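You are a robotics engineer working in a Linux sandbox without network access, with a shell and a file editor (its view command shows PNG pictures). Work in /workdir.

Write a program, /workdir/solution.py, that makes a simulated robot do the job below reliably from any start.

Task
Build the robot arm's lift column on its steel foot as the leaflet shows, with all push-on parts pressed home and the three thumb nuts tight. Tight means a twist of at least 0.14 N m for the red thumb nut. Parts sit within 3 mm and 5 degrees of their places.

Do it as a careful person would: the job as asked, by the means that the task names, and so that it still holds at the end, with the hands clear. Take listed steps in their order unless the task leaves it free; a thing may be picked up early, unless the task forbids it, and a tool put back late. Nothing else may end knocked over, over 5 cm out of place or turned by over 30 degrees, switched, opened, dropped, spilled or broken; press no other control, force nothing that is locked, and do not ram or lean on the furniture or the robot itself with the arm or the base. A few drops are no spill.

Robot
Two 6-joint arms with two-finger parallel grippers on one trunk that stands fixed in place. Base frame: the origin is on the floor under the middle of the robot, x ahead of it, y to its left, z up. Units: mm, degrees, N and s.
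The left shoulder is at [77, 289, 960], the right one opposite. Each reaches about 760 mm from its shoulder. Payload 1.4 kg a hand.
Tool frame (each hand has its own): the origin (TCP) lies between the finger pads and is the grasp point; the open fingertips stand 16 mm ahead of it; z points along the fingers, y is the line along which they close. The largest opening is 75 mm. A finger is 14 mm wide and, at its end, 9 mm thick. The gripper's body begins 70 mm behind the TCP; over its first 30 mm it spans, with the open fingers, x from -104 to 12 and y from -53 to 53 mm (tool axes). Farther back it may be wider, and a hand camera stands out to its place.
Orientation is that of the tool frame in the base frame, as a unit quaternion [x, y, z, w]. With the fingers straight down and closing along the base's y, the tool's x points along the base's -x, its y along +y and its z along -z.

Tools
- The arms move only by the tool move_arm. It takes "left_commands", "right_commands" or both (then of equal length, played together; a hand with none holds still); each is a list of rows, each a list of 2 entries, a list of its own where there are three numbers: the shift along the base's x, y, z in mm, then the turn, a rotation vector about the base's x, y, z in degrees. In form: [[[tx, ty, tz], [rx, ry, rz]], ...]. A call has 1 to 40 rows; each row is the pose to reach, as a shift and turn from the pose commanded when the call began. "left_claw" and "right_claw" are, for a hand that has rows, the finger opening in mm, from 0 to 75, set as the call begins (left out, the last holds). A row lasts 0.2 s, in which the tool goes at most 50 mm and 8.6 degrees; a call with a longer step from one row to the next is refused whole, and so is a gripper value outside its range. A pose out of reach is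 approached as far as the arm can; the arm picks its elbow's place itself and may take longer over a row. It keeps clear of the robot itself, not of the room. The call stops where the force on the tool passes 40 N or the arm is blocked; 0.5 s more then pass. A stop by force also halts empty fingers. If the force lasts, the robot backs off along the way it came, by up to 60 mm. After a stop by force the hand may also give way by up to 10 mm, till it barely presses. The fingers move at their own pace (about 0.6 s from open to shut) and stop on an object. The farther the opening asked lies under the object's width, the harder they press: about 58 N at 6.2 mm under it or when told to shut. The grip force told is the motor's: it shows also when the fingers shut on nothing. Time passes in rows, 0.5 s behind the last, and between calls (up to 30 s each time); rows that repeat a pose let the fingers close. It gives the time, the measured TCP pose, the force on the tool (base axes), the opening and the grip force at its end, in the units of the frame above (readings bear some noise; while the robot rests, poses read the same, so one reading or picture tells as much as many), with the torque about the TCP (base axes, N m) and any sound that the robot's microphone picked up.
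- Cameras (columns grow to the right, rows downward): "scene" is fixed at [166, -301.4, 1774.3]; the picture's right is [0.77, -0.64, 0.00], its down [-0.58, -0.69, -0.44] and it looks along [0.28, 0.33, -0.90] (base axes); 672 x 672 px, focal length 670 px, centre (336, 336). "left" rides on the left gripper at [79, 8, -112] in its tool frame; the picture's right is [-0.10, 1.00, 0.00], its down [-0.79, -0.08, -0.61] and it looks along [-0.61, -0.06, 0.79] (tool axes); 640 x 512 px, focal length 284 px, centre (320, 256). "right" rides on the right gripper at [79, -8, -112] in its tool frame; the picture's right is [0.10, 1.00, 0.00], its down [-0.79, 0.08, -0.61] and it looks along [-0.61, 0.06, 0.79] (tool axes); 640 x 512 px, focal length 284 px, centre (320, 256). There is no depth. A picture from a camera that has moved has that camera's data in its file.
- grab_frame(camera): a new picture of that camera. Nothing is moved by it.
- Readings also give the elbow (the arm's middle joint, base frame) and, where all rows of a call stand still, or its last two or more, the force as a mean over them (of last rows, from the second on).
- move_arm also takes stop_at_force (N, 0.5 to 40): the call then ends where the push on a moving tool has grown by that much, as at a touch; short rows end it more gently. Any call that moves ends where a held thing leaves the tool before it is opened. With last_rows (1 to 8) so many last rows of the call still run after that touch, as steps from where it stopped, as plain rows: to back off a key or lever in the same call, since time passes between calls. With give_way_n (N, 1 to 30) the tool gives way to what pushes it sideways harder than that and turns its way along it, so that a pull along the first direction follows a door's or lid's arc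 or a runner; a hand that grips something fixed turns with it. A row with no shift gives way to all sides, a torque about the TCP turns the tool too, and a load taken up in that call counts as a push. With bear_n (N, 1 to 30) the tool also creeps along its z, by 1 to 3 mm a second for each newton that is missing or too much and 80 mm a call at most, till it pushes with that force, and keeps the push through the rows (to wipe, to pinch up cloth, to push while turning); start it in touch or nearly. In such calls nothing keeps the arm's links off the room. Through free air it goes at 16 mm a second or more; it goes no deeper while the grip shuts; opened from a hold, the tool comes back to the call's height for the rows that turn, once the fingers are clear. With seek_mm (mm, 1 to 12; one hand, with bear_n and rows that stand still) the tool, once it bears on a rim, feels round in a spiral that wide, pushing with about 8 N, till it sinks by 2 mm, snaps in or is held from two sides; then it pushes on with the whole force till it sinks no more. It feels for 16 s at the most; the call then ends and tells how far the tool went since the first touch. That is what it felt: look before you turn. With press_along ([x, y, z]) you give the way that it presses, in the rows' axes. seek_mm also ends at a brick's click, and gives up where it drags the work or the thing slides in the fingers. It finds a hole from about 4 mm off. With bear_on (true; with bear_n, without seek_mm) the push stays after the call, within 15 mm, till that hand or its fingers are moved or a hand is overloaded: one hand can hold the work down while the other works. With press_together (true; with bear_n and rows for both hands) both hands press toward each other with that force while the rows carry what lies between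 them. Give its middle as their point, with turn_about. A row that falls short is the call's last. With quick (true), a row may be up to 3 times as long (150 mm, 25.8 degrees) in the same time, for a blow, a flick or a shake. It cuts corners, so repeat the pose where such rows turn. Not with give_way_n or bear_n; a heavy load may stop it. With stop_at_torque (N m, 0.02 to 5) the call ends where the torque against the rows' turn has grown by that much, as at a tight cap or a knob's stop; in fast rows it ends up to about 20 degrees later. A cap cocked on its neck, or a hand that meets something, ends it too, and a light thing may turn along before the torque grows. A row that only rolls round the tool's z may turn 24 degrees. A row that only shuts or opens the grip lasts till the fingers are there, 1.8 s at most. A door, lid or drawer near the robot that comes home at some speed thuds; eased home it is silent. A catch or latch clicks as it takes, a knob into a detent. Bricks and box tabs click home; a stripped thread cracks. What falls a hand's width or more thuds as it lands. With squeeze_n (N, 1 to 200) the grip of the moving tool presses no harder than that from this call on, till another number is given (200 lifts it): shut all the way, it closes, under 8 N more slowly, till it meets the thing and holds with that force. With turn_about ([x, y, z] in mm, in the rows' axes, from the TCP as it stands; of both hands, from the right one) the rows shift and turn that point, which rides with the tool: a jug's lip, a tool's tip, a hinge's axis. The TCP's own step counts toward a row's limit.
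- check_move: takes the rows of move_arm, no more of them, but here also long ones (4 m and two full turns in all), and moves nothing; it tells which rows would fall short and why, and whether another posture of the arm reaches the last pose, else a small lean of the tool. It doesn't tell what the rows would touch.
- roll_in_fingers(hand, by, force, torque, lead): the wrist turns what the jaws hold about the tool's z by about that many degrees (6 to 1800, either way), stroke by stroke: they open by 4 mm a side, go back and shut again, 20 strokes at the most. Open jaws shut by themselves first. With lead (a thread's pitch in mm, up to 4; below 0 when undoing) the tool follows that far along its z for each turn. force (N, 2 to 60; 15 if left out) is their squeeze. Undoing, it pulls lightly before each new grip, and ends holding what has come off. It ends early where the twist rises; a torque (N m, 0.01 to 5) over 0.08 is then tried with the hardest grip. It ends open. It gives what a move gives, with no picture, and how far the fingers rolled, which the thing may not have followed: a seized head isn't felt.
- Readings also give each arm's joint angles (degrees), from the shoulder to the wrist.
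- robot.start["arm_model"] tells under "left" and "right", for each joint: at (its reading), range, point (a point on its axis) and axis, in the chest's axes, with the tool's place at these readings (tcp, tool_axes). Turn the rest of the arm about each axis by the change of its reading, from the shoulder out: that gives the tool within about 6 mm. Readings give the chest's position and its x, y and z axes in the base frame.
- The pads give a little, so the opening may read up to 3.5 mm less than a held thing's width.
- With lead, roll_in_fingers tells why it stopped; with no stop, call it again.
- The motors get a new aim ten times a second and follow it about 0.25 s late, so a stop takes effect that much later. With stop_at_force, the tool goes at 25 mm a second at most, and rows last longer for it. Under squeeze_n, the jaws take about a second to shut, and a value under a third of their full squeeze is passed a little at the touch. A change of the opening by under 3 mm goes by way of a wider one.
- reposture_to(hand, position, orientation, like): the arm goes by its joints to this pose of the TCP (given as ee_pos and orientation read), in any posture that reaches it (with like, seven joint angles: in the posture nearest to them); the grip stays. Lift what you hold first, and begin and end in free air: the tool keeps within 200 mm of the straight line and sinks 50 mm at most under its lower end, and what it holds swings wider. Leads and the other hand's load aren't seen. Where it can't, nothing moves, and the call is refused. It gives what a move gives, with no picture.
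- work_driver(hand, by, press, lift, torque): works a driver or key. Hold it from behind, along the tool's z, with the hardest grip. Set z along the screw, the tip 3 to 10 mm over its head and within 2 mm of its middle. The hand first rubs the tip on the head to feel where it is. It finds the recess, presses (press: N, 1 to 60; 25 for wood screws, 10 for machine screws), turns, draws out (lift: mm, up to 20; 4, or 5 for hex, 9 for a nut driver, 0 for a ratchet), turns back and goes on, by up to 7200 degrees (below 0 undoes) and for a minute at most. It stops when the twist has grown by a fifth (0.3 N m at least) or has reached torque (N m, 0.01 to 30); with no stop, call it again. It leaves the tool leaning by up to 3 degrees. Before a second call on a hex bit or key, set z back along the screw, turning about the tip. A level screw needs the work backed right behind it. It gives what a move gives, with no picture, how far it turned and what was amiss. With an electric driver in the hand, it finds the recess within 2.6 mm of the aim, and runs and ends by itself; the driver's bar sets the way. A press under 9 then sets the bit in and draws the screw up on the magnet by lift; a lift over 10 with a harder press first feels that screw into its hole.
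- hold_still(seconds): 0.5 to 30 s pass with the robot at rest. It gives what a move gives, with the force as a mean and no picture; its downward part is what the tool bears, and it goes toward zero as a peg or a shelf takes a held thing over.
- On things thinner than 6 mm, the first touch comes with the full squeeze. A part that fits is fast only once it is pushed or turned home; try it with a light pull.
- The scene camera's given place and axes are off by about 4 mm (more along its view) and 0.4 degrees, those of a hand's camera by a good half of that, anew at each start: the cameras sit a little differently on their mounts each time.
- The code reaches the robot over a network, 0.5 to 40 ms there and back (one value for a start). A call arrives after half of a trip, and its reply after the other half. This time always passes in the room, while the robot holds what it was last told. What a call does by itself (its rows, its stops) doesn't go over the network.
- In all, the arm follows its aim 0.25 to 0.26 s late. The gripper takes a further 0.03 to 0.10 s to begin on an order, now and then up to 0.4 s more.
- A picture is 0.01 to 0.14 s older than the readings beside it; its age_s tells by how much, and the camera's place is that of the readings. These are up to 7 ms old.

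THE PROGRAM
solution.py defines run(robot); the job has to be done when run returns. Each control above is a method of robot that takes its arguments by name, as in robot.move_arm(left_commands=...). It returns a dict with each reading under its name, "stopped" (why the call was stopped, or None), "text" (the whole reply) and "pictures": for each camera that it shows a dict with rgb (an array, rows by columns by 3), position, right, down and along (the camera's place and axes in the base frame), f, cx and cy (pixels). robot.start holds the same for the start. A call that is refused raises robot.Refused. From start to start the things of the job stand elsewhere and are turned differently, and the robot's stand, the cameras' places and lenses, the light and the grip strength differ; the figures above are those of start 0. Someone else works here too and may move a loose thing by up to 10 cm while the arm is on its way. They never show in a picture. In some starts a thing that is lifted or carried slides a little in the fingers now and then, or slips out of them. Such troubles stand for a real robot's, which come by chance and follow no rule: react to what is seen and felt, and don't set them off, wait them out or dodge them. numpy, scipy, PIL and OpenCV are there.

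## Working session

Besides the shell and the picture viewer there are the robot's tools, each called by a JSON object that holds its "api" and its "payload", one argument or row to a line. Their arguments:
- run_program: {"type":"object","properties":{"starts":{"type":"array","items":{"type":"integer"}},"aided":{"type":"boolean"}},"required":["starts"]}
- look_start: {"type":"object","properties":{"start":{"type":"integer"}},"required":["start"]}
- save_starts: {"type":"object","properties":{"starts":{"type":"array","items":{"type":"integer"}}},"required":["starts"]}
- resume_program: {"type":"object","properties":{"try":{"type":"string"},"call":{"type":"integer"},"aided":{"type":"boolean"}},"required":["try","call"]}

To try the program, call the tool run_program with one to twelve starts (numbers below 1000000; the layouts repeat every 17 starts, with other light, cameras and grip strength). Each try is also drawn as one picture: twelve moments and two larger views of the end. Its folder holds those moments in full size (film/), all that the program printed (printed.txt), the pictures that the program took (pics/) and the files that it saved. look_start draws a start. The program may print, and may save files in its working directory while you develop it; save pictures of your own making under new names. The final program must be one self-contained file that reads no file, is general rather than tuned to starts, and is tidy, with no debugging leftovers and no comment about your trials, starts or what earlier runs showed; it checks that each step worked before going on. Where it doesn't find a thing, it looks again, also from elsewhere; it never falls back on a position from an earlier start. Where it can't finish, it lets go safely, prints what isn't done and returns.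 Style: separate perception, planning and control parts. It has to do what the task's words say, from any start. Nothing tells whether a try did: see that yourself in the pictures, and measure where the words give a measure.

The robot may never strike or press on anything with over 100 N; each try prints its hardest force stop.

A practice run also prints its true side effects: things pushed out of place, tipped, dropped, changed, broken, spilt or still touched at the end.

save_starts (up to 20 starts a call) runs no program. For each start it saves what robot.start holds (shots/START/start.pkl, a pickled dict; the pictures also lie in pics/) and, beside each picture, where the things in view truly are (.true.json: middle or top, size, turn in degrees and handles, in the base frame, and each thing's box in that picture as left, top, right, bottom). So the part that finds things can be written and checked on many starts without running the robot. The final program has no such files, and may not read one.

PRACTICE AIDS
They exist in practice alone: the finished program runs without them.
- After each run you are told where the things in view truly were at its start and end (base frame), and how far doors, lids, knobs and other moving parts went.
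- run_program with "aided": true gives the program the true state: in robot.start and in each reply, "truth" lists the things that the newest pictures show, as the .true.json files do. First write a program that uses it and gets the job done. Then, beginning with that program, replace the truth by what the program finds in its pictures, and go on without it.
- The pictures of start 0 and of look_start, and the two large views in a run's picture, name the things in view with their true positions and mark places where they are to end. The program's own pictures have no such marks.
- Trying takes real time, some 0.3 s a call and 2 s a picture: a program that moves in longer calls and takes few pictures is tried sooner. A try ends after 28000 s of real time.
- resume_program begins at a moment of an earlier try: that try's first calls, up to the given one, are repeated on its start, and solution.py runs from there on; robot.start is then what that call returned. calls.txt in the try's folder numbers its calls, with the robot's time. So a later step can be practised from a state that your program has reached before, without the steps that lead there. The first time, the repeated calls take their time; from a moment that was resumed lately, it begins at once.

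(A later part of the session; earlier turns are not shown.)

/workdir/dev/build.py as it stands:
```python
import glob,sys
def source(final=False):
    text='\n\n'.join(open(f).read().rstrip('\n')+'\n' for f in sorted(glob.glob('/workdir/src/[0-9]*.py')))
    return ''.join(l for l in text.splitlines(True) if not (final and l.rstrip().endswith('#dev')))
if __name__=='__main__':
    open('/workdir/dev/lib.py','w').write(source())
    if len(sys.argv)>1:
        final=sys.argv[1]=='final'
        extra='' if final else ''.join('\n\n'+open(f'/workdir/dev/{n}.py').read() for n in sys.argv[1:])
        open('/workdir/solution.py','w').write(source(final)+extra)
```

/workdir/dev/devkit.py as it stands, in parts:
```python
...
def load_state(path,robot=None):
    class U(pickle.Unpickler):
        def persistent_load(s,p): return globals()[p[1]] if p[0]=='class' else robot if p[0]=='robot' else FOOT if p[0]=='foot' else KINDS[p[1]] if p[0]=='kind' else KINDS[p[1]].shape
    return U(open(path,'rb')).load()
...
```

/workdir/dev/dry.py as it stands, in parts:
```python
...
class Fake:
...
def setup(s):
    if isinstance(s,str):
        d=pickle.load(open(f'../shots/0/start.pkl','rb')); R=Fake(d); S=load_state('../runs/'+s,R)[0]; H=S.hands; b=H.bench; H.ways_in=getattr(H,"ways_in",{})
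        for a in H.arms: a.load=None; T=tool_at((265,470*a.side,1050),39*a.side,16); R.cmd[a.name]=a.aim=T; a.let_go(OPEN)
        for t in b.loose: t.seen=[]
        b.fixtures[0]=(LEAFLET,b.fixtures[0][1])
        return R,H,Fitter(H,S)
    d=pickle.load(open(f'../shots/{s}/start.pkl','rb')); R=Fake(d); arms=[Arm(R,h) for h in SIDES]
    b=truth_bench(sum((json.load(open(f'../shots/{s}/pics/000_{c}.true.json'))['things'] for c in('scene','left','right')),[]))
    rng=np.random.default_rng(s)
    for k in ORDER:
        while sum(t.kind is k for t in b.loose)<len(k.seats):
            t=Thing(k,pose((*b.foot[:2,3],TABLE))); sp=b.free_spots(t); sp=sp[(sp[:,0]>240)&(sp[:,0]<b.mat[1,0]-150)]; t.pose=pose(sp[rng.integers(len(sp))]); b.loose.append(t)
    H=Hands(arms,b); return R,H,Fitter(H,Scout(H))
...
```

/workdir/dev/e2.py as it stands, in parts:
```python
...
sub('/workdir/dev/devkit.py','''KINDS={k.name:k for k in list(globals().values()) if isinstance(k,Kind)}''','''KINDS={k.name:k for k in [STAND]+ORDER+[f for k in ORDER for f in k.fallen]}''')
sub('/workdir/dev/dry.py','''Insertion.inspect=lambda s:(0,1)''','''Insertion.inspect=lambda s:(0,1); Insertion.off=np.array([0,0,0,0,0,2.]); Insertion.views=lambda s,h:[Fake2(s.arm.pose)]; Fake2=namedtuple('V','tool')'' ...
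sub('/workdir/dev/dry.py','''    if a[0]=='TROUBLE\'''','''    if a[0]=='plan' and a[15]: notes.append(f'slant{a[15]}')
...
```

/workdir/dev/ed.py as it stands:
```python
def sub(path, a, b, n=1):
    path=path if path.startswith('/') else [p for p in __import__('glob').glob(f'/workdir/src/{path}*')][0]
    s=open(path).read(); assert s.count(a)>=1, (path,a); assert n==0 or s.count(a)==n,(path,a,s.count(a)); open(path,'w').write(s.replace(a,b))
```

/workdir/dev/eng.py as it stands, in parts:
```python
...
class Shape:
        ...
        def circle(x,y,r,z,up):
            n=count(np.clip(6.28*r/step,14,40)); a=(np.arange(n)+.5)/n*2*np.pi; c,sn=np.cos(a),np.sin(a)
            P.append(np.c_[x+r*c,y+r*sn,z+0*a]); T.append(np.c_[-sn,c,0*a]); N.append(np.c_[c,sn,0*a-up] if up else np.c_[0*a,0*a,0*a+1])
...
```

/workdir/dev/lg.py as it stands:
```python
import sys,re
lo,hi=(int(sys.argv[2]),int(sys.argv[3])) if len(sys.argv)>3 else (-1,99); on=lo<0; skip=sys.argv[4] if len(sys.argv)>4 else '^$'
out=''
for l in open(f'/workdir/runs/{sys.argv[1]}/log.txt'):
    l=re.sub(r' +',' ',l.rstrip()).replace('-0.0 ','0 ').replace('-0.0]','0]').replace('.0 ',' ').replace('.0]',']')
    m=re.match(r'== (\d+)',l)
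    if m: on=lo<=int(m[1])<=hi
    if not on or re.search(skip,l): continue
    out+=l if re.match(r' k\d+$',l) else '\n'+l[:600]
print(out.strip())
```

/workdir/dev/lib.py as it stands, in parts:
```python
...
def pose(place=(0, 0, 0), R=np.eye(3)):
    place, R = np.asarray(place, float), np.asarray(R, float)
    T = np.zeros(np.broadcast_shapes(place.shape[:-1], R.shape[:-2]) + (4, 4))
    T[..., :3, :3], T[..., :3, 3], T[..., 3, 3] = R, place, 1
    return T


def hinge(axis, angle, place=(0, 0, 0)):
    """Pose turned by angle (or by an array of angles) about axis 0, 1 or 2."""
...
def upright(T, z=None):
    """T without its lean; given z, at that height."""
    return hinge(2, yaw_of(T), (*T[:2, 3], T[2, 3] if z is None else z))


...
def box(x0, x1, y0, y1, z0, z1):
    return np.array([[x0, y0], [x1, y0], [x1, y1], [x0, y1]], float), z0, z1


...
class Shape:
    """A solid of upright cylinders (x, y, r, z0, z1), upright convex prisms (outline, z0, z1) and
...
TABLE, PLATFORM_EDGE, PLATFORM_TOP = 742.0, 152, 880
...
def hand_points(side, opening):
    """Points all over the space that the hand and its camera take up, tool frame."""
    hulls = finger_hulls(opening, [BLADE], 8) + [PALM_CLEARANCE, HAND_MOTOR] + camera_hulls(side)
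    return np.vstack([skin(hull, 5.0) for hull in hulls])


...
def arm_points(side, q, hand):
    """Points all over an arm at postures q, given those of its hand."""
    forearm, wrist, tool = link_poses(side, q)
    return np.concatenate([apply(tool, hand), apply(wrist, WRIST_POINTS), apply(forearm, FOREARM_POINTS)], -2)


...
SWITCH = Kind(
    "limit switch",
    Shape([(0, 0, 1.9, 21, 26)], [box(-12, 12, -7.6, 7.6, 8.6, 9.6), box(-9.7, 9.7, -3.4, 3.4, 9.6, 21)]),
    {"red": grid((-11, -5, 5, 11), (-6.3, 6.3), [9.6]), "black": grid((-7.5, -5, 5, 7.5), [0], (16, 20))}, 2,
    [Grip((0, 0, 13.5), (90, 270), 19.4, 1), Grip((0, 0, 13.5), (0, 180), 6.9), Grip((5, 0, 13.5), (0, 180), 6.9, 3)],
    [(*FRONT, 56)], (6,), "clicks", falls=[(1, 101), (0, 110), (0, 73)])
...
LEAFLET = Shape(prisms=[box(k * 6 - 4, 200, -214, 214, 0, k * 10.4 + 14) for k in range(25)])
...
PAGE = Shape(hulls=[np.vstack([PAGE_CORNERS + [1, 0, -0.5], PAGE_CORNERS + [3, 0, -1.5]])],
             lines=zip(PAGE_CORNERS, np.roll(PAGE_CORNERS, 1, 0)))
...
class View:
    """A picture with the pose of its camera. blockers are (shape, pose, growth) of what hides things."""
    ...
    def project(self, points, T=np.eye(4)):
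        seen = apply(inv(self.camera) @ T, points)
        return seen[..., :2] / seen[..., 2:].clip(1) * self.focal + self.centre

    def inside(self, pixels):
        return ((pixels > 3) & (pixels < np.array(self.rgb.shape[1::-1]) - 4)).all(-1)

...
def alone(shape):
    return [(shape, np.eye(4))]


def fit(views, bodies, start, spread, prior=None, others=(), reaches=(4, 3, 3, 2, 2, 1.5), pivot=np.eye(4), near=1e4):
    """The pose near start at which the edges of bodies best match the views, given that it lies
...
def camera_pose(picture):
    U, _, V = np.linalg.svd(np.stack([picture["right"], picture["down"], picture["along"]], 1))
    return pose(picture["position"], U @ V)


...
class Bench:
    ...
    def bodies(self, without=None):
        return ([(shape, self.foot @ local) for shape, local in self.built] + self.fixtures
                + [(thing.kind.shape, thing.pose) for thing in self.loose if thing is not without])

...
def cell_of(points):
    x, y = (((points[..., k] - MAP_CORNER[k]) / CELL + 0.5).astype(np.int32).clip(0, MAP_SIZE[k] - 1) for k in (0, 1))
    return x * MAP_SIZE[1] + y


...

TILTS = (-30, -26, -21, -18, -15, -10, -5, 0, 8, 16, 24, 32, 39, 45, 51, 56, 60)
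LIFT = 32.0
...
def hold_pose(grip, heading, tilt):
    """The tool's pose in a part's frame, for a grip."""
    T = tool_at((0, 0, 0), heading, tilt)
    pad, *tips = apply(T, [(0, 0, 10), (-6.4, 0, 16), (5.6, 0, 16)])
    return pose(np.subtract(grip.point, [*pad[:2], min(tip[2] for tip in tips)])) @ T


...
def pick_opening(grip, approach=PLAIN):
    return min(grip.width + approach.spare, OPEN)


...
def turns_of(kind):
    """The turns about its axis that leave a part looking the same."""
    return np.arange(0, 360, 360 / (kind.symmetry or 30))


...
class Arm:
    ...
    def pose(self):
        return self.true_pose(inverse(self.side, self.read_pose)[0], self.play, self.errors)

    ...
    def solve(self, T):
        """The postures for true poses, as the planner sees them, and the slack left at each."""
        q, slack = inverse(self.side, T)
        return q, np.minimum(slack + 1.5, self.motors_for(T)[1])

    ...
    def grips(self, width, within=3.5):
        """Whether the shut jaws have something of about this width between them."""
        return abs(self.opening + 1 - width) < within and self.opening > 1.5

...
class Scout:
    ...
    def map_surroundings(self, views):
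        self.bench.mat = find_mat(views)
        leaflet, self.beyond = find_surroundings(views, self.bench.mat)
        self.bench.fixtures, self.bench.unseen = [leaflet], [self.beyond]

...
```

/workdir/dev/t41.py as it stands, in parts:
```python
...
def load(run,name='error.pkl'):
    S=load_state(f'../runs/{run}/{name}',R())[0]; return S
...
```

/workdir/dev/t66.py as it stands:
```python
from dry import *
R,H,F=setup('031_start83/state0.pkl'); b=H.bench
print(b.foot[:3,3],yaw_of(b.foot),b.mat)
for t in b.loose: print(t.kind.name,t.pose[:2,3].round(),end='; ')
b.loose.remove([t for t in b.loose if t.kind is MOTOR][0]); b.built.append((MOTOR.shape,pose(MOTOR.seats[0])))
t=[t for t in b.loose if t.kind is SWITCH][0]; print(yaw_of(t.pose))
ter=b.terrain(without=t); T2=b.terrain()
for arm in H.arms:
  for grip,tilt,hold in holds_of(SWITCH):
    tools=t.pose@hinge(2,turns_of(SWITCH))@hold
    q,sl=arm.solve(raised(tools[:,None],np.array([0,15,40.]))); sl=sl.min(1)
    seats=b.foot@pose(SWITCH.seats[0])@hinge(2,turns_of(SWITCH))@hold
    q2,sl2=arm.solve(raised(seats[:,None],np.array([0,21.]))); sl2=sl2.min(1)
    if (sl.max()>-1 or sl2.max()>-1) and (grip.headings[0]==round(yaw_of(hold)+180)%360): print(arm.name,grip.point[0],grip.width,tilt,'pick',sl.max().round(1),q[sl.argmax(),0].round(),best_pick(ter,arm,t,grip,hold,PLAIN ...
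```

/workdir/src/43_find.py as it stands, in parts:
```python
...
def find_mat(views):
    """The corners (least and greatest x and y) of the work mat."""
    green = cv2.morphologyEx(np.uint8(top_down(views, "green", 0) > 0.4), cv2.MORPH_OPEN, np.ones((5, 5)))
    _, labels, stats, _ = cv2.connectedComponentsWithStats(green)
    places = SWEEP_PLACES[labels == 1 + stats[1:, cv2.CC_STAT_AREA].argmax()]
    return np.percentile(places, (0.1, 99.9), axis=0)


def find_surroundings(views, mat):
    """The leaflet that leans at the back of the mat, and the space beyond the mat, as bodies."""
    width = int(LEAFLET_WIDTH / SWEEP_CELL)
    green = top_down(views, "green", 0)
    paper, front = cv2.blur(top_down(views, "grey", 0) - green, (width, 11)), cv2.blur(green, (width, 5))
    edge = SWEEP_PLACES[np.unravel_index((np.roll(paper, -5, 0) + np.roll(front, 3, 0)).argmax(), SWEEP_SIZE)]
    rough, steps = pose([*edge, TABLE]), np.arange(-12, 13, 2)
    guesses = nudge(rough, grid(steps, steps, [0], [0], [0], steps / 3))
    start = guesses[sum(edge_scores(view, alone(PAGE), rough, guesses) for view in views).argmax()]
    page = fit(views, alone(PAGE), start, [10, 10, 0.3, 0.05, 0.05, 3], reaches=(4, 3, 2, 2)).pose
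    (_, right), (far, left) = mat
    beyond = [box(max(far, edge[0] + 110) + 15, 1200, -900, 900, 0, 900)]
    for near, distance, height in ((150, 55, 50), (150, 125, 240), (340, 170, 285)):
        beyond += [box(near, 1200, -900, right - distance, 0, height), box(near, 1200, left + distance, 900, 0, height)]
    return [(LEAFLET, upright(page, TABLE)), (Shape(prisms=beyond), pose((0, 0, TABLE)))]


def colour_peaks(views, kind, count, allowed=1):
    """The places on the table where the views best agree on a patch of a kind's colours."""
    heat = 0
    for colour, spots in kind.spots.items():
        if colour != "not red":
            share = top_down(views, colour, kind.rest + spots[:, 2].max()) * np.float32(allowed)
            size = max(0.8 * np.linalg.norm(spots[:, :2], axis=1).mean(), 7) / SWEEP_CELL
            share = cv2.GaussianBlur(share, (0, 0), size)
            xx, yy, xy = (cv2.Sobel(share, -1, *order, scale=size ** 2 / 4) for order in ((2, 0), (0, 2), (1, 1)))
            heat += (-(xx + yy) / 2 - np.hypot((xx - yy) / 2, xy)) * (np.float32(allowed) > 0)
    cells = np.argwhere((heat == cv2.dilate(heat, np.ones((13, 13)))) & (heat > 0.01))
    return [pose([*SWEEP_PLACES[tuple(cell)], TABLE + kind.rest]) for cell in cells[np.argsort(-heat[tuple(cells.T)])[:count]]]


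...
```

```bash
cd /workdir/dev; python t66.py | grep "^right" | awk '$4>=45'; python lg.py 031_start83 1 1 | cut -c1-200 | head -14
```

```text
right 0 19.4 45 pick -35.9 [  9.  87.  14.  61. -42. -64.] -99.0 seat 39.0 16
right 0 19.4 51 pick -31.3 [ 10.  88.  14.  57. -48. -63.] -99.0 seat 33.9 16
right 0 19.4 56 pick -27.5 [ 12.  89.  14.  54. -53. -62.] -99.0 seat 29.6 16
right 0 19.4 60 pick -24.5 [ 12.  90.  14.  50. -56. -60.] -99.0 seat 26.3 16
right 0 6.9 45 pick -0.5 [-3. 83. 25. 31. 21. 23.] -99.0 seat 40.2 -99
right 0 6.9 51 pick 9.4 [-4. 74. 47. 13. 24. 21.] -99.0 seat 34.8 -99
right 0 6.9 56 pick 17.1 [-4. 71. 57.  1. 26. 20.] -99.0 seat 30.4 -99
right 0 6.9 60 pick 22.2 [-5. 70. 63. -8. 28. 18.] -99.0 seat 26.9 -99
right 5 6.9 45 pick -2.3 [-2. 88. 14. 37. 21. 23.] -99.0 seat 40.5 -99
right 5 6.9 51 pick 7.3 [-3. 75. 44. 14. 24. 21.] -99.0 seat 35.2 -99
right 5 6.9 56 pick 15.0 [-4. 72. 54.  2. 26. 19.] -99.0 seat 30.8 -99
right 5 6.9 60 pick 20.2 [-4. 71. 60. -7. 28. 18.] -99.0 seat 27.3 -99
```

```bash
cd /workdir/dev; cat >> t66.py <<'E'
print('----')
arm=H.arms[1]
for grip in SWITCH.grips[1:]:
  for tilt in (45,48,51,56):
   for h in (0,180):
    hold=hold_pose(grip,h,tilt); tools=t.pose@hinge(2,turns_of(SWITCH))@hold
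    q,sl=arm.solve(tools)
    for k in np.flatnonzero(sl>-3):
        hp=hand_points(-1,round(pick_opening(grip))); P=arm_points(-1,q[k],hp)
        hit=P[:,2]-1.4<ter.levels[1][cell_of(P)]
        print(grip.point,h,tilt,sl[k].round(1),hit.sum(),*([P[hit].mean(0).round(),(P[hit].max(0)-P[hit].min(0)).round(),np.flatnonzero(hit).max()>=len(hp)] if hit.any() else []))
E
python t66.py | sed -n '/----/,$p'; tail -5 ../runs/031_start83/log.txt | cut -c1-200; grep -n "== 1 " -A3 ../runs/03*_start{83,100,66,49,32}/log.txt 2>/dev/null | cut -c1-220
```

```text
----
(0, 0, 13.5) 0 45 0.7 40 [ 592. -371.  786.] [33. 21. 15.] False
(0, 0, 13.5) 180 45 0.7 40 [ 592. -371.  786.] [33. 21. 15.] False
(0, 0, 13.5) 0 48 5.5 80 [ 589. -371.  783.] [48. 27. 24.] False
(0, 0, 13.5) 180 48 5.5 80 [ 589. -371.  783.] [48. 27. 24.] False
(0, 0, 13.5) 0 51 10.1 125 [ 588. -370.  780.] [48. 28. 32.] False
(0, 0, 13.5) 180 51 10.1 125 [ 588. -370.  780.] [48. 28. 32.] False
(0, 0, 13.5) 0 56 17.2 150 [ 588. -370.  769.] [47. 28. 39.] False
(0, 0, 13.5) 180 56 17.2 150 [ 588. -370.  769.] [47. 28. 39.] False
(5, 0, 13.5) 0 45 -1.3 36 [ 594. -369.  786.] [33. 19. 15.] False
(5, 0, 13.5) 180 45 2.8 48 [ 587. -371.  786.] [33. 25. 15.] False
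(5, 0, 13.5) 0 48 3.5 73 [ 593. -369.  783.] [48. 25. 24.] False
(5, 0, 13.5) 180 48 7.6 88 [ 585. -372.  783.] [48. 29. 24.] False
(5, 0, 13.5) 0 51 8.0 107 [ 592. -369.  779.] [48. 25. 32.] False
(5, 0, 13.5) 180 51 12.2 138 [ 584. -371.  780.] [48. 30. 32.] False
(5, 0, 13.5) 0 56 15.1 132 [ 592. -369.  768.] [47. 25. 39.] False
(5, 0, 13.5) 180 56 19.2 172 [ 584. -371.  769.] [47. 30. 45.] False
  plan False left merit 15.9 tilt 51 grip (0,0,26) 42 drop 0 stroke 0 heading -40.0 t 316.2
  pick fit 0.32 [0.8 -0.3 -0.2 0.0 -0.1 0.9]
  k10
  TROUBLE Trouble("it isn't where it was") fit_part:2324>pick:2250>lose:2231
ERR Failure("it failed time and again: it isn't where it was") run:2469>fit_part:2335 t 338.4
```

```bash
cd /workdir/dev; cat > t68.py <<'E'
from dry import *
import glob
run='031_start83'
R=Fake(pickle.load(open('../shots/0/start.pkl','rb'))); S=load_state(f'../runs/{run}/state0.pkl',R)[0]; b=S.bench
ims=[]
for f in sorted(glob.glob(f'../runs/{run}/pics/*_right.json'))[:14]:
    j=json.load(open(f)); im=cv2.imread(f[:-4]+'png'); v=View(dict(rgb=im,**j),camera_pose(j))
    p=v.project(np.array([[590,-371,742.]]))[0]
    if v.inside(p):
        cv2.circle(im,tuple(p.astype(int)),6,(255,0,255),2); ims.append(im); print(f,p,j['position'])
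cv2.imwrite('../tmp/a.png',np.hstack(ims[:1]+ims[-1:]))
for t in json.load(open('../shots/15/pics/000_scene.true.json'))['things']: print(t['name'],t['centre'],t.get('yaw'),end='; ')
E
python t68.py
```

```text
../runs/031_start83/pics/000_right.json [178.37 293.14] [214.8, -165.6, 1092.8]
../runs/031_start83/pics/020_right.json [253.11 267.45] [225.6, -296.4, 1126.0]
../runs/031_start83/pics/022_right.json [219.7   97.31] [355.3, -277.7, 1056.3]
../runs/031_start83/pics/024_right.json [ 6.96 52.36] [356.4, -67.6, 1054.9]
../runs/031_start83/pics/030_right.json [ 11.27 153.91] [219.1, -67.6, 943.3]
../runs/031_start83/pics/043_right.json [161.53 282.69] [341.8, -261.6, 950.8]
column foot [448.0, 10.0, 838.0] -90.0; stepper motor [591.0, 58.0, 772.0] -87.0; orange carriage [426.0, 225.0, 751.0] -101.0; blue micro servo [485.0, -245.0, 758.0] -70.0; white top plate [572.0, 225.0, 749.0] -90.0; red-sealed ball bearing [336.0, 37.0, 746.0] -31.0; black bump stop [390.0, -123.0, 750.0] -33.0; flanged rod bearing [589.0, -139.0, 760.0] -82.0; black bump stop [333.0, -242.0, 750.0] -23.0; flanged rod bearing [394.0, -255.0, 760.0] -103.0; black bump stop [385.0, -198.0, 750.0] 64.0; flanged rod bearing [565.0, -229.0, 760.0] -137.0; blue shaft coupler [486.0, -104.0, 754.0] -7.0; threaded spindle [593.0, -45.0, 815.0] -90.0; limit switch module [721.0, -289.0, 755.0] 32.0; yellow pinion [339.0, -71.0, 749.0] 93.0; 
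```

View /workdir/tmp/a.png

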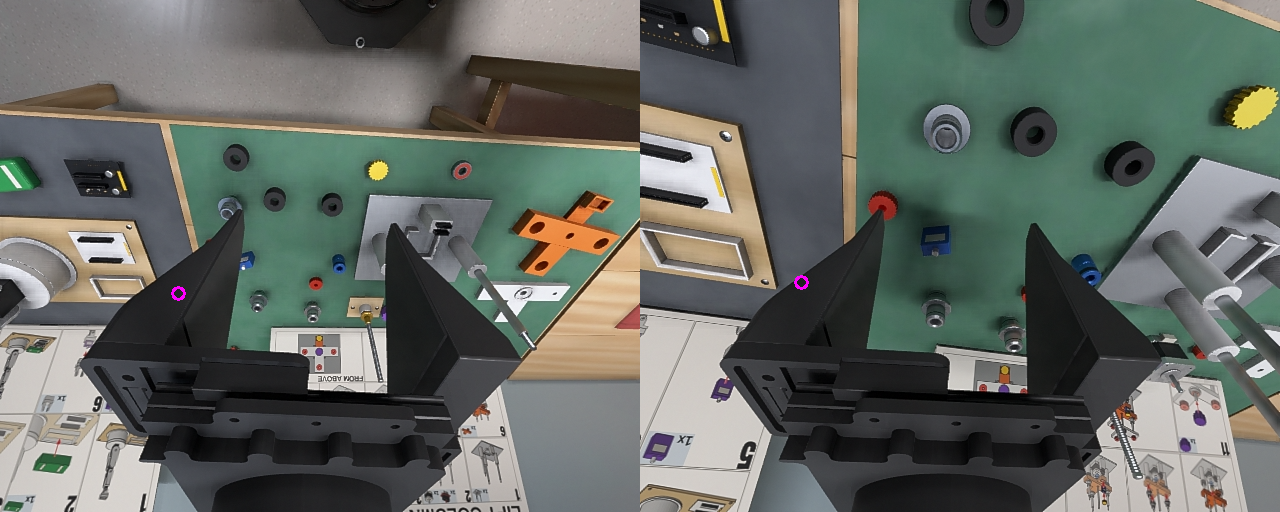

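```bash
cd /workdir/dev; cat > e4.py <<'E'
from ed import sub
sub('43','''def find_surroundings(views, mat):
    """The leaflet that leans at the back of the mat, and the space beyond the mat, as bodies."""''','''def find_leaflet(views):
    """The pose of the leaflet that leans at the back of the mat."""''')
s=open('../src/43_find.py').read()
a=s.index("    page = fit(views, alone(PAGE)"); b=s.index("def colour_peaks")
s=s[:a]+'''    return upright(fit(views, alone(PAGE), start, [10, 10, 0.3, 0.05, 0.05, 3], reaches=(4, 3, 2, 2)).pose, TABLE)


def surroundings(mat, leaflet):
    """The space behind and beside the mat, where other people's things may stand, as a body."""
    (_, right), (far, left) = mat
    boxes = [box(max(far, leaflet[0, 3] + 110) + 15, 1200, -900, 900, 0, 900)]
    for near, distance, height in ((150, 80, 35), (150, 125, 240), (340, 170, 285), (leaflet[0, 3] - 10, 90, 285)):
        boxes += [box(near, 1200, -900, right - distance, 0, height), box(near, 1200, left + distance, 900, 0, height)]
    return Shape(prisms=boxes), pose((0, 0, TABLE))


'''+s[b:]
open('../src/43_find.py','w').write(s)
sub('80','''        self.bench.mat = find_mat(views)
        leaflet, self.beyond = find_surroundings(views, self.bench.mat)
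        self.bench.fixtures, self.bench.unseen = [leaflet], [self.beyond]''','''        self.bench.mat, leaflet = find_mat(views), find_leaflet(views)
        self.beyond = surroundings(self.bench.mat, leaflet)
        self.bench.fixtures, self.bench.unseen = [(LEAFLET, leaflet)], [self.beyond]''')
sub('55',"39, 45, 51, 56, 60)","39, 45, 48, 51, 56, 60)")
sub('/workdir/dev/dry.py',"        b.fixtures[0]=(LEAFLET,b.fixtures[0][1])\n","        b.fixtures[0]=(LEAFLET,b.fixtures[0][1]); S.beyond=surroundings(b.mat,b.fixtures[0][1]); b.unseen=[S.beyond]\n")
E
python e4.py && python build.py devkit exp11; python dry.py 0-2 031_start83/state0.pkl
```

```text
S 031_start83/state0.pkl: moto Rl32 SHAFT l60; swit Rr48 l32; | calls 51 t 94 cpu 41
```

```bash
cd /workdir/dev; mkdir -p ../tmp/dry && cp lib.py dry.py devkit.py ../tmp/dry/ && cd ../tmp/dry && sed -i "s#'\.\./#'/workdir/#g" dry.py && nohup nice -n 19 python dry.py 0-19 028_start68/state0.pkl 028_start69/state0.pkl 028_start70/state0.pkl 028_start72/state0.pkl 028_start73/state0.pkl 030_start74/state0.pkl 030_start79/state0.pkl 030_start80/state0.pkl 031_start82/state0.pkl 031_start88/state0.pkl 031_start92/state0.pkl 033_start91/state0.pkl 033_start109/state0.pkl > ../d3.txt 2>&1 &
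sleep 1; cat /workdir/dev/cfg.json
```

```text
{"steps":[0,19]}
```

{"api": "run_program", "payload": {
  "starts": [127,112,100,118,111,115],
  "aided": true
}}

```text
start 127: the program ran to its end; ended at 3413 s after 1473 calls; force stops 0; side effects: lift coupler is still touched; picture: runs/036_start127/film.png
truly, at the start (base frame, mm): column foot middle [448.0, 60.0, 838.0], turned -90.0 degrees; stepper motor middle [589.0, 143.0, 772.0], turned -88.0 degrees; orange carriage middle [377.0, 274.0, 751.0], turned -26.0 degrees; blue micro servo middle [396.0, -183.0, 758.0], turned 56.0 degrees; white top plate middle [581.0, 292.0, 749.0], turned -84.0 degrees; red-sealed ball bearing middle [451.0, -220.0, 746.0], turned -105.0 degrees; black bump stop middle [334.0, 100.0, 750.0], turned -2.0 degrees; flanged rod bearing middle [615.0, -218.0, 760.0], turned -68.0 degrees; black bump stop middle [356.0, -105.0, 750.0], turned -40.0 degrees; flanged rod bearing middle [543.0, -78.0, 760.0], turned 42.0 degrees; black bump stop middle [466.0, -269.0, 750.0], turned -88.0 degrees; flanged rod bearing middle [416.0, -76.0, 760.0], turned 168.0 degrees; blue shaft coupler middle [598.0, -98.0, 754.0], turned 13.0 degrees; threaded spindle middle [593.0, 5.0, 815.0], turned -90.0 degrees; limit switch module middle [529.0, -136.0, 755.0], turned -14.0 degrees; yellow pinion middle [597.0, -269.0, 748.0], turned -167.0 degrees
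truly, at the end (base frame, mm): column foot middle [449.0, 60.0, 838.0], turned -90.0 degrees; stepper motor middle [446.0, 60.0, 785.0], turned -90.0 degrees; orange carriage middle [377.0, 274.0, 751.0], turned -26.0 degrees; blue micro servo middle [396.0, -183.0, 758.0], turned 56.0 degrees; white top plate middle [581.0, 292.0, 749.0], turned -84.0 degrees; red-sealed ball bearing middle [451.0, -220.0, 746.0], turned -105.0 degrees; flanged rod bearing middle [615.0, -218.0, 760.0], turned -68.0 degrees; black bump stop middle [356.0, -105.0, 750.0], turned -40.0 degrees; flanged rod bearing middle [464.0, -72.0, 760.0], turned 71.0 degrees; black bump stop middle [466.0, -269.0, 750.0], turned -88.0 degrees; flanged rod bearing middle [416.0, -76.0, 760.0], turned 168.0 degrees; blue shaft coupler middle [440.0, 63.0, 833.0], turned 44.0 degrees; threaded spindle middle [593.0, 5.0, 815.0], turned -90.0 degrees; limit switch module middle [392.0, 61.0, 811.0], turned -90.0 degrees; yellow pinion middle [597.0, -269.0, 748.0], turned -167.0 degrees; purple hand wheel middle [342.0, -224.0, 752.0], turned -152.0 degrees

start 112: the program ran to its end; ended at 318 s after 109 calls; force stops 0; side effects: none; picture: runs/036_start112/film.png
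truly, at the start (base frame, mm): column foot middle [348.0, 10.0, 838.0], turned -90.0 degrees; stepper motor middle [481.0, 181.0, 772.0], turned -96.0 degrees; orange carriage middle [299.0, 227.0, 751.0], turned -79.0 degrees; blue micro servo middle [468.0, 68.0, 758.0], turned 80.0 degrees; white top plate middle [570.0, 306.0, 749.0], turned 4.0 degrees; red-sealed ball bearing middle [516.0, -95.0, 746.0], turned 104.0 degrees; black bump stop middle [422.0, 180.0, 750.0], turned -178.0 degrees; flanged rod bearing middle [429.0, -126.0, 760.0], turned 47.0 degrees; black bump stop middle [364.0, -120.0, 750.0], turned 176.0 degrees; flanged rod bearing middle [408.0, -196.0, 760.0], turned 87.0 degrees; black bump stop middle [518.0, -296.0, 750.0], turned 144.0 degrees; flanged rod bearing middle [280.0, -229.0, 760.0], turned -116.0 degrees; blue shaft coupler middle [310.0, -154.0, 754.0], turned 159.0 degrees; threaded spindle middle [493.0, -45.0, 815.0], turned -90.0 degrees; limit switch module middle [474.0, -203.0, 755.0], turned -8.0 degrees; yellow pinion middle [239.0, -73.0, 749.0], turned 36.0 degrees
truly, at the end (base frame, mm): column foot middle [348.0, 10.0, 838.0], turned -90.0 degrees; stepper motor middle [340.0, 10.0, 780.0], turned -90.0 degrees; orange carriage middle [299.0, 227.0, 751.0], turned -79.0 degrees; blue micro servo middle [468.0, 68.0, 758.0], turned 80.0 degrees; white top plate middle [570.0, 306.0, 749.0], turned 4.0 degrees; red-sealed ball bearing middle [516.0, -95.0, 746.0], turned 104.0 degrees; black bump stop middle [422.0, 180.0, 750.0], turned -178.0 degrees; flanged rod bearing middle [429.0, -126.0, 760.0], turned 47.0 degrees; black bump stop middle [364.0, -120.0, 750.0], turned 176.0 degrees; flanged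 rod bearing middle [408.0, -196.0, 760.0], turned 87.0 degrees; black bump stop middle [518.0, -296.0, 750.0], turned 144.0 degrees; flanged rod bearing middle [280.0, -229.0, 760.0], turned -116.0 degrees; blue shaft coupler middle [310.0, -154.0, 754.0], turned 159.0 degrees; threaded spindle middle [493.0, -45.0, 815.0], turned -90.0 degrees; limit switch module middle [474.0, -203.0, 755.0], turned -8.0 degrees; yellow pinion middle [239.0, -73.0, 749.0], turned 36.0 degrees

start 100: the program ran to its end; ended at 2142 s after 813 calls; force stops 0; side effects: none; picture: runs/036_start100/film.png
truly, at the start (base frame, mm): column foot middle [448.0, 10.0, 838.0], turned -90.0 degrees; stepper motor middle [591.0, 57.0, 772.0], turned -87.0 degrees; orange carriage middle [426.0, 225.0, 751.0], turned -102.0 degrees; blue micro servo middle [485.0, -245.0, 758.0], turned -70.0 degrees; white top plate middle [572.0, 225.0, 749.0], turned -90.0 degrees; red-sealed ball bearing middle [336.0, 37.0, 746.0], turned -31.0 degrees; black bump stop middle [389.0, -123.0, 750.0], turned -33.0 degrees; flanged rod bearing middle [589.0, -139.0, 760.0], turned -82.0 degrees; black bump stop middle [333.0, -242.0, 750.0], turned -23.0 degrees; flanged rod bearing middle [394.0, -255.0, 760.0], turned -103.0 degrees; black bump stop middle [385.0, -198.0, 750.0], turned 64.0 degrees; flanged rod bearing middle [565.0, -230.0, 760.0], turned -137.0 degrees; blue shaft coupler middle [486.0, -104.0, 754.0], turned -7.0 degrees; threaded spindle middle [593.0, -45.0, 815.0], turned -90.0 degrees; limit switch module middle [720.0, -289.0, 755.0], turned 32.0 degrees; yellow pinion middle [339.0, -71.0, 749.0], turned 93.0 degrees
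truly, at the end (base frame, mm): column foot middle [448.0, 10.0, 838.0], turned -90.0 degrees; orange carriage middle [450.0, 9.0, 842.0], turned -90.0 degrees; blue micro servo middle [392.0, 9.0, 857.0], turned -90.0 degrees; white top plate middle [472.0, 9.0, 924.0], turned -90.0 degrees; red-sealed ball bearing middle [443.0, 9.0, 931.0], turned -39.0 degrees; black bump stop middle [443.0, -48.0, 825.0], turned -86.0 degrees; flanged rod bearing middle [501.0, 10.0, 853.0], turned -129.0 degrees; flanged rod bearing middle [443.0, -48.0, 853.0], turned -141.0 degrees; threaded spindle middle [443.0, 9.0, 881.0], turned -72.0 degrees; yellow pinion middle [392.0, 9.0, 875.0], turned 99.0 degrees; purple hand wheel middle [443.0, 9.0, 952.0], turned 164.0 degrees; red thumb nut middle [501.0, 10.0, 933.0], turned -62.0 degrees; red thumb nut middle [443.0, 68.0, 933.0], turned -16.0 degrees; red thumb nut middle [443.0, -48.0, 933.0], turned -94.0 degrees; wrist middle [508.0, -550.0, 997.0], turned to 0.0 degrees (shut 0.0, open 50.0); elbow middle [508.0, -550.0, 948.0], turned to 0.0 degrees (shut 0.0, open 80.0)
truly, parts that move: wrist turns from 0 (shut) to 50 (open) degrees: 0 at the start, 0 to 0 on the way, 0 at the end; elbow turns from 0 (shut) to 80 (open) degrees: 0 at the start, 0 to 0 on the way, 0 at the end

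start 118: the simulator could not run this start; take another

start 111: the simulator could not run this start; take another

start 115: the program ran to its end; ended at 2130 s after 760 calls; force stops 0; side effects: none; picture: runs/036_start115/film.png
truly, at the start (base frame, mm): column foot middle [351.0, 166.0, 838.0], turned -86.0 degrees; stepper motor middle [480.0, 252.0, 772.0], turned 60.0 degrees; orange carriage middle [269.0, 384.0, 751.0], turned -126.0 degrees; blue micro servo middle [234.0, 107.0, 758.0], turned -85.0 degrees; white top plate middle [470.0, 374.0, 749.0], turned -89.0 degrees; red-sealed ball bearing middle [503.0, 52.0, 746.0], turned -8.0 degrees; black bump stop middle [220.0, 34.0, 750.0], turned -117.0 degrees; flanged rod bearing middle [232.0, 197.0, 760.0], turned 82.0 degrees; black bump stop middle [319.0, 25.0, 750.0], turned 65.0 degrees; flanged rod bearing middle [373.0, -93.0, 760.0], turned 7.0 degrees; black bump stop middle [356.0, -38.0, 750.0], turned 0.0 degrees; flanged rod bearing middle [439.0, 27.0, 760.0], turned 158.0 degrees; blue shaft coupler middle [512.0, -44.0, 754.0], turned -78.0 degrees; threaded spindle middle [493.0, 105.0, 815.0], turned -90.0 degrees; limit switch module middle [412.0, -141.0, 755.0], turned 23.0 degrees; yellow pinion middle [508.0, -168.0, 748.0], turned 50.0 degrees
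truly, at the end (base frame, mm): column foot middle [351.0, 166.0, 838.0], turned -87.0 degrees; stepper motor middle [342.0, 165.0, 780.0], turned -86.0 degrees; orange carriage middle [353.0, 166.0, 842.0], turned -87.0 degrees; blue micro servo middle [294.0, 163.0, 857.0], turned 93.0 degrees; white top plate middle [375.0, 167.0, 924.0], turned -87.0 degrees; red-sealed ball bearing middle [345.0, 165.0, 931.0], turned -12.0 degrees; black bump stop middle [403.0, 168.0, 825.0], turned 11.0 degrees; flanged rod bearing middle [342.0, 223.0, 853.0], turned 98.0 degrees; black bump stop middle [349.0, 107.0, 825.0], turned 74.0 degrees; flanged rod bearing middle [349.0, 107.0, 853.0], turned 4.0 degrees; flanged rod bearing middle [404.0, 169.0, 853.0], turned 0.0 degrees; blue shaft coupler middle [345.0, 165.0, 810.0], turned -43.0 degrees; threaded spindle middle [345.0, 165.0, 881.0], turned -93.0 degrees; limit switch module middle [294.0, 163.0, 811.0], turned 93.0 degrees; yellow pinion middle [294.0, 163.0, 875.0], turned -155.0 degrees; purple hand wheel middle [345.0, 165.0, 952.0], turned 143.0 degrees
```

```bash
cd /workdir/dev; cat ../tmp/d3.txt; python ov.py 036 | cut -c1-1500; for s in 118 111; do ls -la ../runs/036_start$s 2>/dev/null | head -5; tail -3 ../runs/036_start$s/log.txt | cut -c1-200; done; free -m; ls -la --time-style=full-iso ../runs/036_start*/log.txt
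```

```text
S 028_start68/state0.pkl: moto Rr32 r45; swit r32; coup r56; spin r39; stop r48 d60; stop r-21; stop l48 d30; carr l45; bear l51; bear r32; bear r56; serv r39; pini r-10; plat Rl16 l32; bear r32 d3; nut l51 s108 v0.11; nut r51 s120 v0.08; nut l45 s132; whee r32; | calls 503 t 1175 cpu 107
S 028_start69/state0.pkl: moto l56; swit Rl8 l32; coup r-15; spin r16; stop r16 d60; stop r8 d60; stop r16 d45; carr l16 d45; bear r-21; bear r32; bear l45; serv r32; pini r-10 v0.00; plat l24; bear r16 d3; nut r24 s132; nut r8 s156; nut Rl-15 l8 s156; whee r32; | calls 465 t 1128 cpu 86
S 028_start70/state0.pkl: moto Rl0 r60; swit Rr45 l32; coup r56; spin r45; stop l48 d60; stop r45 d30; stop l48 d30; carr Rl0 r45; bear Rr0 l51 m15; bear r32; bear r51; serv r39; pini r39; plat l45; bear l45 d3; nut r51 s96 v0.09; nut r39 s108; nut r48 s84; whee l39; | calls 568 t 1289 cpu 80
S 028_start72/state0.pkl: moto Rl16 r48; swit r24; coup r-10; spin r16; stop r-21; stop r-21; stop l16 d60; carr r8 d45; bear r-18; bear r32; bear l39; serv r32; pini r-10 v0.00; plat l16; bear r16 d3; nut r24 s120; nut r0 s156; nut r24 s132; whee r32; | calls 472 t 1162 cpu 154
S 028_start73/state0.pkl: moto r-10 d6 SHAFT; swit r32; coup r-5; spin r24; stop r-21; stop r-26; stop r51 d15; carr l24 d45; bear r32; bear r24; bear r-21; serv r8; pini r8; plat l16; bear r16 d3; nut r0 s156; nut r24 s132; nut r8 s156; whee r16; | calls 446 t 1120 cpu 78
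S 030_start74/state0.pkl: moto Rr24 l60; swit r32; coup r-15; spin l39; stop l16 d60; stop r-21; stop l48 d30; carr l39; bear r48; bear l45; bear r60; serv r39; pini r39; plat l16; bear l8 d3; nut l51 s132; nut r32 s108; nut r51 s96; whee l16; | calls 508 t 1183 cpu 86
S 030_start79/state0.pkl: moto Rl48 r-21; swit r-15; coup r-15; spin r24; stop r-21; stop r-21; stop r51 d15; carr l16 d10; bear l32; bear r24; bear l-18; serv r39; pini r-10; plat l8; bear r16 d3; nut l0 s156; nut l24 s144; nut l0 s156 v0.00; whee r16; | calls 457 t 1142 cpu 91
S 030_start80/state0.pkl: moto Rl16 l-21; swit l-10; coup Rr0 l-5; spin r32; stop r-21; stop l16 d60; stop r16 d60; carr l8 d45; bear r32; bear l39; bear r39; serv Rl0 l0; pini r39; plat l0; bear l8 d3; nut r24 s120; nut l39 s144 v0.12; nut r45 s132 v0.11; whee r32; | calls 497 t 1198 cpu 91
S 031_start82/state0.pkl: moto Rl39 r60; swit r32; coup r56; spin r39; stop l39 d60; stop r-21; stop l45 d30; carr l24 d45; bear l48; bear r32; bear r45; serv r39; pini r-10; plat l32; bear r39 d3; nut l45 s108 v0.12; nut r24 s120; nut l51 s132 v0.07; whee r24; | calls 490 t 1171 cpu 93
S 031_start88/state0.pkl: moto Rr16 r0 m17 d6 SHAFT; swit Rr-10 r32; coup r0; spin r8; stop r-21; stop r-21; stop l16 d60; carr l-15 d45; bear r32; bear r-18; bear r-15; serv r8; pini l-10; plat l16; bear r24 d3; nut r24 s120; nut r0 s156; nut Rr-30 l0 s156; whee r16; | calls 494 t 1224 cpu 150
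S 031_start92/state0.pkl: moto Rl32 r60; swit r32; coup r-15; spin r39; stop r45 d60; stop r-21; stop l-26; carr l-10 d45; bear r48; bear r32; bear r56; serv r45; pini r0; plat Rl8 l-18; bear r32 d3; nut r48 s96; nut l39 s108; nut Rl-26 l24 s132; whee r51; | calls 524 t 1221 cpu 105
S 033_start91/state0.pkl: moto Rr32 l60; swit r32; coup r-15; spin l39; stop l16 d60; stop r-21; stop l48 d30; carr l8 d45; bear l24; bear r32; bear r60; serv r39; pini r48; plat l16; bear l8 d3; nut l51 s132; nut r32 s108; nut r51 s96; whee l16; | calls 505 t 1181 cpu 115
S 033_start109/state0.pkl: moto Rl32 r60; swit r32; coup r-15; spin r39; stop r48 d45; stop r-21; stop l-26; carr l-10 d45; bear r48; bear r32; bear r56; serv r45; pini r8; plat Rl8 l-15; bear r32 d3; nut r48 s96; nut l39 s108; nut Rl-26 l24 s132; whee r51; | calls 525 t 1220 cpu 97

## 100 (L15) |0 t160 R |1 R * |2 * |3 * |4 |5 |6 |7 |8 |9 |10 |11 |12 * |13 |14 |15 p6 TT|16 p5 TT|17 p6 TT|18 * |99 t2142 
## 111 (L9) |0 t105 R 
## 112 (L10) |0 t100 R |1 CUT((row 3: the arm would meet the) CUT((row 1: the arm would meet the) <the left arm was stopped: row 1 (row 1: > CUT((row 1: the arm would meet the) CUT((row 1: the arm would meet the) <the left arm was stopped: row 1 (row 1: > CUT((row 1: the arm would meet the) CUT((row 1: the arm would meet the) <the left arm was stopped: row 1 (row 1: > CUT((row 1: the arm would meet the) CUT((row 1: the arm would meet the) <the left arm was stopped: row 1 (row 1: > CUT((row 1: the arm would meet the) CUT((row 1: the arm would meet the) <the left arm was stopped: row 1 (row 1: > R CUT((row 1: the arm would meet the) CUT((row 1: the arm would meet the) <the left arm was stopped: row 1 (row 1: > CUT((row 1: the arm would meet the) CUT((row 1: the arm would meet the) <the left arm was stopped: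 row 1 (row 1: > CUT((row 1: the arm would meet the) CUT((row 1: the arm would meet the) <the left arm was stopped: row 1 (row 1: > CUT((row 1: the arm would meet the) CUT((row 1: the arm would meet the) <the left arm was stopped: row 1 (row 1: > CUT((row 1: the arm would meet the) CUT((row 1: the arm would meet the) <the left arm was stopped: row 1 (row 1: > CUT((row 1: the arm would meet the) CUT((row 1: the arm would meet the) <the left arm was stopped: row 1 (row 1: > CUT((row 1: the arm would meet the) CUT((row 1: the arm would meet the) <the left arm was stopped: row 1 (row 1: > CUT((row 1: the arm would meet the) CUT((row 1: the arm would meet the) <the left arm was st
    ERR Failure("it failed time and again: the left arm was stopped: row 1 (row 1: the arm would meet the robot's body; short by 8.0 mm and 0.0 degrees)") run:2701>fit_part:2567 t 317.6
    
## 115 (L13) |0 t161 R |1 * |2 h-3.3/0.67* |3 * |4 |5 |6 |7 |8 |9 |10 |11 R h-1.3/0.73 |12 <there is no free way> h-1.6/0.41* |13 |14 |15 p6 TT|16 p6 TT|17 p6 TT|18 * |99 t2130 
## 118 (L16) 
## 127 (L8) |0 t88 R |1 * |2 <it doesn't find its way in> <it doesn't find its way in> R <it doesn't find its way in> <it doesn't find its way in> <it doesn't find its way in> <it slipped out of the fingers> CUT((right hand): the held thing l) R <it doesn't find its way in> <it doesn't find its way in> <it doesn't find its way in> <it doesn't find its way in> <it doesn't find its way in> 
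    ERR Failure("it failed time and again: it doesn't find its way in") run:2701>fit_part:2567 t 3410.4
    
total 156
drwxr-xr-x   4 agent agent   4096 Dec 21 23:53 .
drwxr-xr-x 117 agent agent   4096 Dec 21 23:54 ..
drwxr-xr-x   2 agent agent   4096 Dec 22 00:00 .link
-rw-r--r--   1 agent agent     60 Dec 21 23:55 log.txt
  spotted [344.9 -25.2] -88.5
  spotted [344.1 -37.4] -88.3
total 4516
drwxr-xr-x   4 agent agent   4096 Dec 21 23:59 .
drwxr-xr-x 117 agent agent   4096 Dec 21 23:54 ..
drwxr-xr-x   2 agent agent   4096 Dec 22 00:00 .link
-rw-r--r--   1 agent agent 983894 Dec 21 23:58 k001_pick.pkl
  hold [-0.0 -0.3 -0.5 -0.1 0.0 -0.0]
  shut c61 F [0.5 3.0 1.6] w 41.6  
  vantage 0.46 9
               total        used        free      shared  buff/cache   available
Mem:            3987         379        3238          13         618        3608
Swap:              0           0           0
-rw-r--r-- 1 agent agent 33302 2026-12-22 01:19:24.681125483 +0000 ../runs/036_start100/log.txt
-rw-r--r-- 1 agent agent   808 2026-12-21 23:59:59.468961253 +0000 ../runs/036_start111/log.txt
-rw-r--r-- 1 agent agent  8474 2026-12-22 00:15:27.836993248 +0000 ../runs/036_start112/log.txt
-rw-r--r-- 1 agent agent 30922 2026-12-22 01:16:41.825119870 +0000 ../runs/036_start115/log.txt
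-rw-r--r-- 1 agent agent    60 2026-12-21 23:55:02.348951013 +0000 ../runs/036_start118/log.txt
-rw-r--r-- 1 agent agent 58726 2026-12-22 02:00:38.417210738 +0000 ../runs/036_start127/log.txt
```

```bash
cd /workdir/runs; dmesg 2>/dev/null | tail -3; cat /sys/fs/cgroup/memory.events /sys/fs/cgroup/memory.peak 2>/dev/null; for r in 036_start100 033_start98 033_start109; do echo $r; for i in 0 4 8 12 15 18 19; do echo -n "$i: $(stat -c %y $r/state$i.pkl | cut -c12-19) $(grep "^== $i " $r/log.txt | sed 's/.*call/call/') | "; done; echo; done; for k in 040 080 120 160 200; do ls -l --time-style=+%T 036_start127/k$k* 2>/dev/null| cut -c30-; done; grep -c . 036_start127/calls.txt; ls 036_start127/pics | wc -l; cd ../dev; python lg.py 036_start127 2 2 | cut -c1-230 | head -50
```

```text
036_start100
0: 00:10:58 call 103 t 160.4 cpu 145 | 4: 00:22:26 call 236 t 527.9 cpu 217 | 8: 00:31:29 call 348 t 830.9 cpu 266 | 12: 00:41:42 call 472 t 1135.5 cpu 307 | 15: 00:47:53 call 555 t 1338.2 cpu 334 | 18: 01:17:04 call 783 t 2059.1 cpu 372 | 19: 01:19:24  | 
033_start98
0: 22:26:58 call 79 t 165.0 cpu 76 | 4: 22:33:05 call 208 t 392.6 cpu 135 | 8: 22:38:24 call 315 t 588.5 cpu 188 | 12: 22:44:45 call 451 t 807.3 cpu 231 | 15: 22:52:21 call 594 t 1066.8 cpu 307 | 18: 23:10:07 call 780 t 1549.7 cpu 346 | 19: 23:11:15  | 
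033_start109
0: 22:28:15 call 104 t 169.0 cpu 100 | 4: 22:34:15 call 226 t 386.8 cpu 152 | 8: 22:40:42 call 360 t 631.9 cpu 219 | 12: 22:46:26 call 483 t 807.9 cpu 252 | 15: 22:51:31 call 588 t 967.1 cpu 285 | 18: 23:11:08 call 814 t 1506.4 cpu 327 | 19: 23:12:27  | 
98 00:40:33 036_start127/k040_sense.pkl
384 01:23:37 036_start127/k080_sense.pkl
1473
396
== 2 shaft coupler (0, 0, 56) call 96 t 227.7 cpu 151
 plan True right merit 23.7 tilt 56 grip (0,0,16) 18.7 drop 0 stroke 0 slant () t 227.7 shaft coupler
 pick fit 0.93 [0.7 1.7 0.2 0 0 0] k13
 pick fit 0.66 [0.1 -0.9 -0.6 0 0.3 0] k14
 hold [0.4 0 -1 0 0.2 0]
 shut c104 F [-2.9 -0.3 1.2] w 17.5 snap
 vantage 0.27 9
 anchor (0.70,0.83) [0.8 -0.3 -0.3] [-0.8 -0.3 0.4] held 0.88 [-1.6 0.4 -0.1 0.3 0.5 0] slid 0.87 [-1.6 0.4 -0.1 0.3 0.4 0] k15
 off [-0.8 -0.7 8.6 0.6 0.6 0] truth ([1 0],[24 50],0,2)
 anchor (0.69,0.84) [1.2 -0.5 0.2] [-0.9 -0.1 0.2] held 0.83 [-1.7 0.4 -0.2 0.3 0.3 0] slid 0.83 [-1.8 0.4 -0.2 0.3 0.2 0] k16
 off [0 -0.1 0.3 0.4 0.1 0] truth ([0 0],[16 42],0,2)
 6:8.9 [2.9 0.8] 4.5 ; bear 6 at -0.5 c114 d [1.4 -0.6] F [1.1 2.7 6.2] w 17.2
 bear 11 at -2.7 c115 d [0 -0.3] F [0.5 0.6 6.2] w 17.2
 bear 17 at -5.1 c116 d [-0.9 -2] F [0.4 0.6 13.6] w 17.2
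 6:9.8 [4.4 -0.2] 2.9 ; 6:11.2 [4.2 2.3] 2.4 ; 6:6.1 [-0.3 0.2] -0.10 ; bear 6 at -1.9 c124 d [-1.3 -2.4] F [-0.7 -1.2 5.8] w 17.1
 bear 11 at -3.6 c125 d [-2 -2.1] F [0.1 -0.5 10.8] w 17.1
 bear 17 at -5.4 c126 d [-1.6 -4.6] F [-0.7 0.3 14.8] w 17.1
 vantage 0.27 5
 anchor (0.56,0.60) [-0.2 0.3 -0.7] [-0.3 -0.4 0.3] held 0.86 [-2.5 0.1 0.9 0.1 0.1 0] slid 0.86 [-2.6 0 0.9 0.1 0 0] k17
 off [-1.5 0.3 3 -0.8 -0.2 0] truth ([-1 -1],[17 45],0,6)
 anchor (0.59,0.64) [0.8 -0.4 -0.1] [-0.1 -0.3 0.6] held 0.90 [-1.5 0.2 0.9 -0.1 0.1 0] slid 0.92 [-1.6 0.3 0.9 -0.1 0.1 0] k18
 off [2.1 -1.3 -0.5 -0.2 -0.4 0] truth ([1 2],[14 42],0,6)
 anchor (0.56,0.62) [1 -0.5 -0.7] [-0.3 -0.2 0.4] held 0.85 [-2 0.1 0.9 0 0.3 0] slid 0.83 [-2.3 0.1 0.9 0 0.2 0] k19
 off [-1.1 -0.1 0.6 -0.1 0.5 0] truth ([0 -1],[15 43],0,7)
 6:7.3 [0.3 -0.3] 0.50 ; bear 6 at -2.2 c141 d [-2.4 -3.3] F [-1.6 -4 7.2] w 17.1
 bear 11 at -3.7 c142 d [-2.5 -3] F [-1.2 -0.9 10.6] w 17.1
 bear 17 at -5.9 c143 d [-3.7 -3.2] F [-1.7 -2.1 14.7] w 17.1
 6:7 [-0.8 0.5] 0.90 ; bear 6 at -2.7 c147 d [-2.9 -2] F [-4.5 -3.9 6.4] w 17.1
 bear 11 at -3.9 c148 d [-2.9 -1.7] F [-1.6 -2.6 8.7] w 17.1
 bear 17 at -5.7 c149 d [-3.5 -2.9] F [0.4 -0.2 13.9] w 17.1
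 6:7.5 [-1 0.2] 1.00 ; bear 6 at -2.7 c153 d [-3.3 -2.2] F [-0.2 -1 6.7] w 17.1
 bear 11 at -4 c154 d [-3.2 -2.3] F [-0.5 -0.1 10.5] w 17.1
 bear 17 at -6.3 c155 d [-4.3 -3.6] F [-2.2 -1.8 13.3] w 17.1
 6:7.3 [-0.9 -0.4] 0.80 ; bear 6 at -2.1 c159 d [-3 -4.2] F [-2.7 -2.6 6.9] w 17.1
 bear 11 at -3 c160 d [-2.9 -4.1] F [-1.3 -0.8 9.4] w 17.1
 bear 17 at -5.7 c161 d [-3.5 -4.9] F [-3.1 -0.8 14.7] w 17.1
 vantage 0 1
 anchor (0.58) [0.8 -0.4 -0.4] held 0.90 [-0.8 0.3 1.4 0 -0.1 0] slid 0.88 [-1.4 0.3 1.4 0 -0.2 0] k20
 off [0 1 4.3 0.2 -0.6 0] truth ([-1 -2],[18 46],0,9)
 anchor (0.59) [1.6 -0.9 -0.4] held 0.96 [-0.8 0.3 1.4 0 -0.1 0] slid 0.95 [-0.9 0.3 1.4 0 -0.2 0] k21
 off [0.4 -0.6 -0.2 -0.2 -0.1 0] truth ([1 -1],[13 42],0,9)
 6:5.8 [0.1 -0.3] 0.40 ; bear 6 at -1.5 c171 d [-0.9 -2] F [-3.9 -2.3 8.1] w 17.1
 bear 11 at -3.3 c172 d [-1 -2] F [-1.3 -2.2 10] w 17.1
 bear 17 at -5.5 c173 d [-1.5 -3.4] F [-1.4 0.5 15.2] w 17.1
 6:6.3 [0.6 0] 0.60 ; bear 6 at -1.9 c177 d [-0.7 -3.4] F [-3.1 -2.9 8] w 17.1
 bear 11 at -3 c178 d [-0.3 -3.7] F [-2 0.9 12.5] w 17.1
 bear 17 at -5 c179 d [-0.5 -4.9] F [-0.5 -0.1 14.2] w 17.1
 6:4.5 [0.9 -1.5] 1.40 ; bear 6 at -1.5 c183 d [-0.9 -2.9] F [-2 -1.9 6.1] w 17.1
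 bear 11 at -2.9 c184 d [-0.9 -2.7] F [-1.1 -1 10.8] w 17.1
 bear 17 at -5.2 c185 d [-0.9 -4] F [-2.2 -2.2 16.6] w 17.1
```

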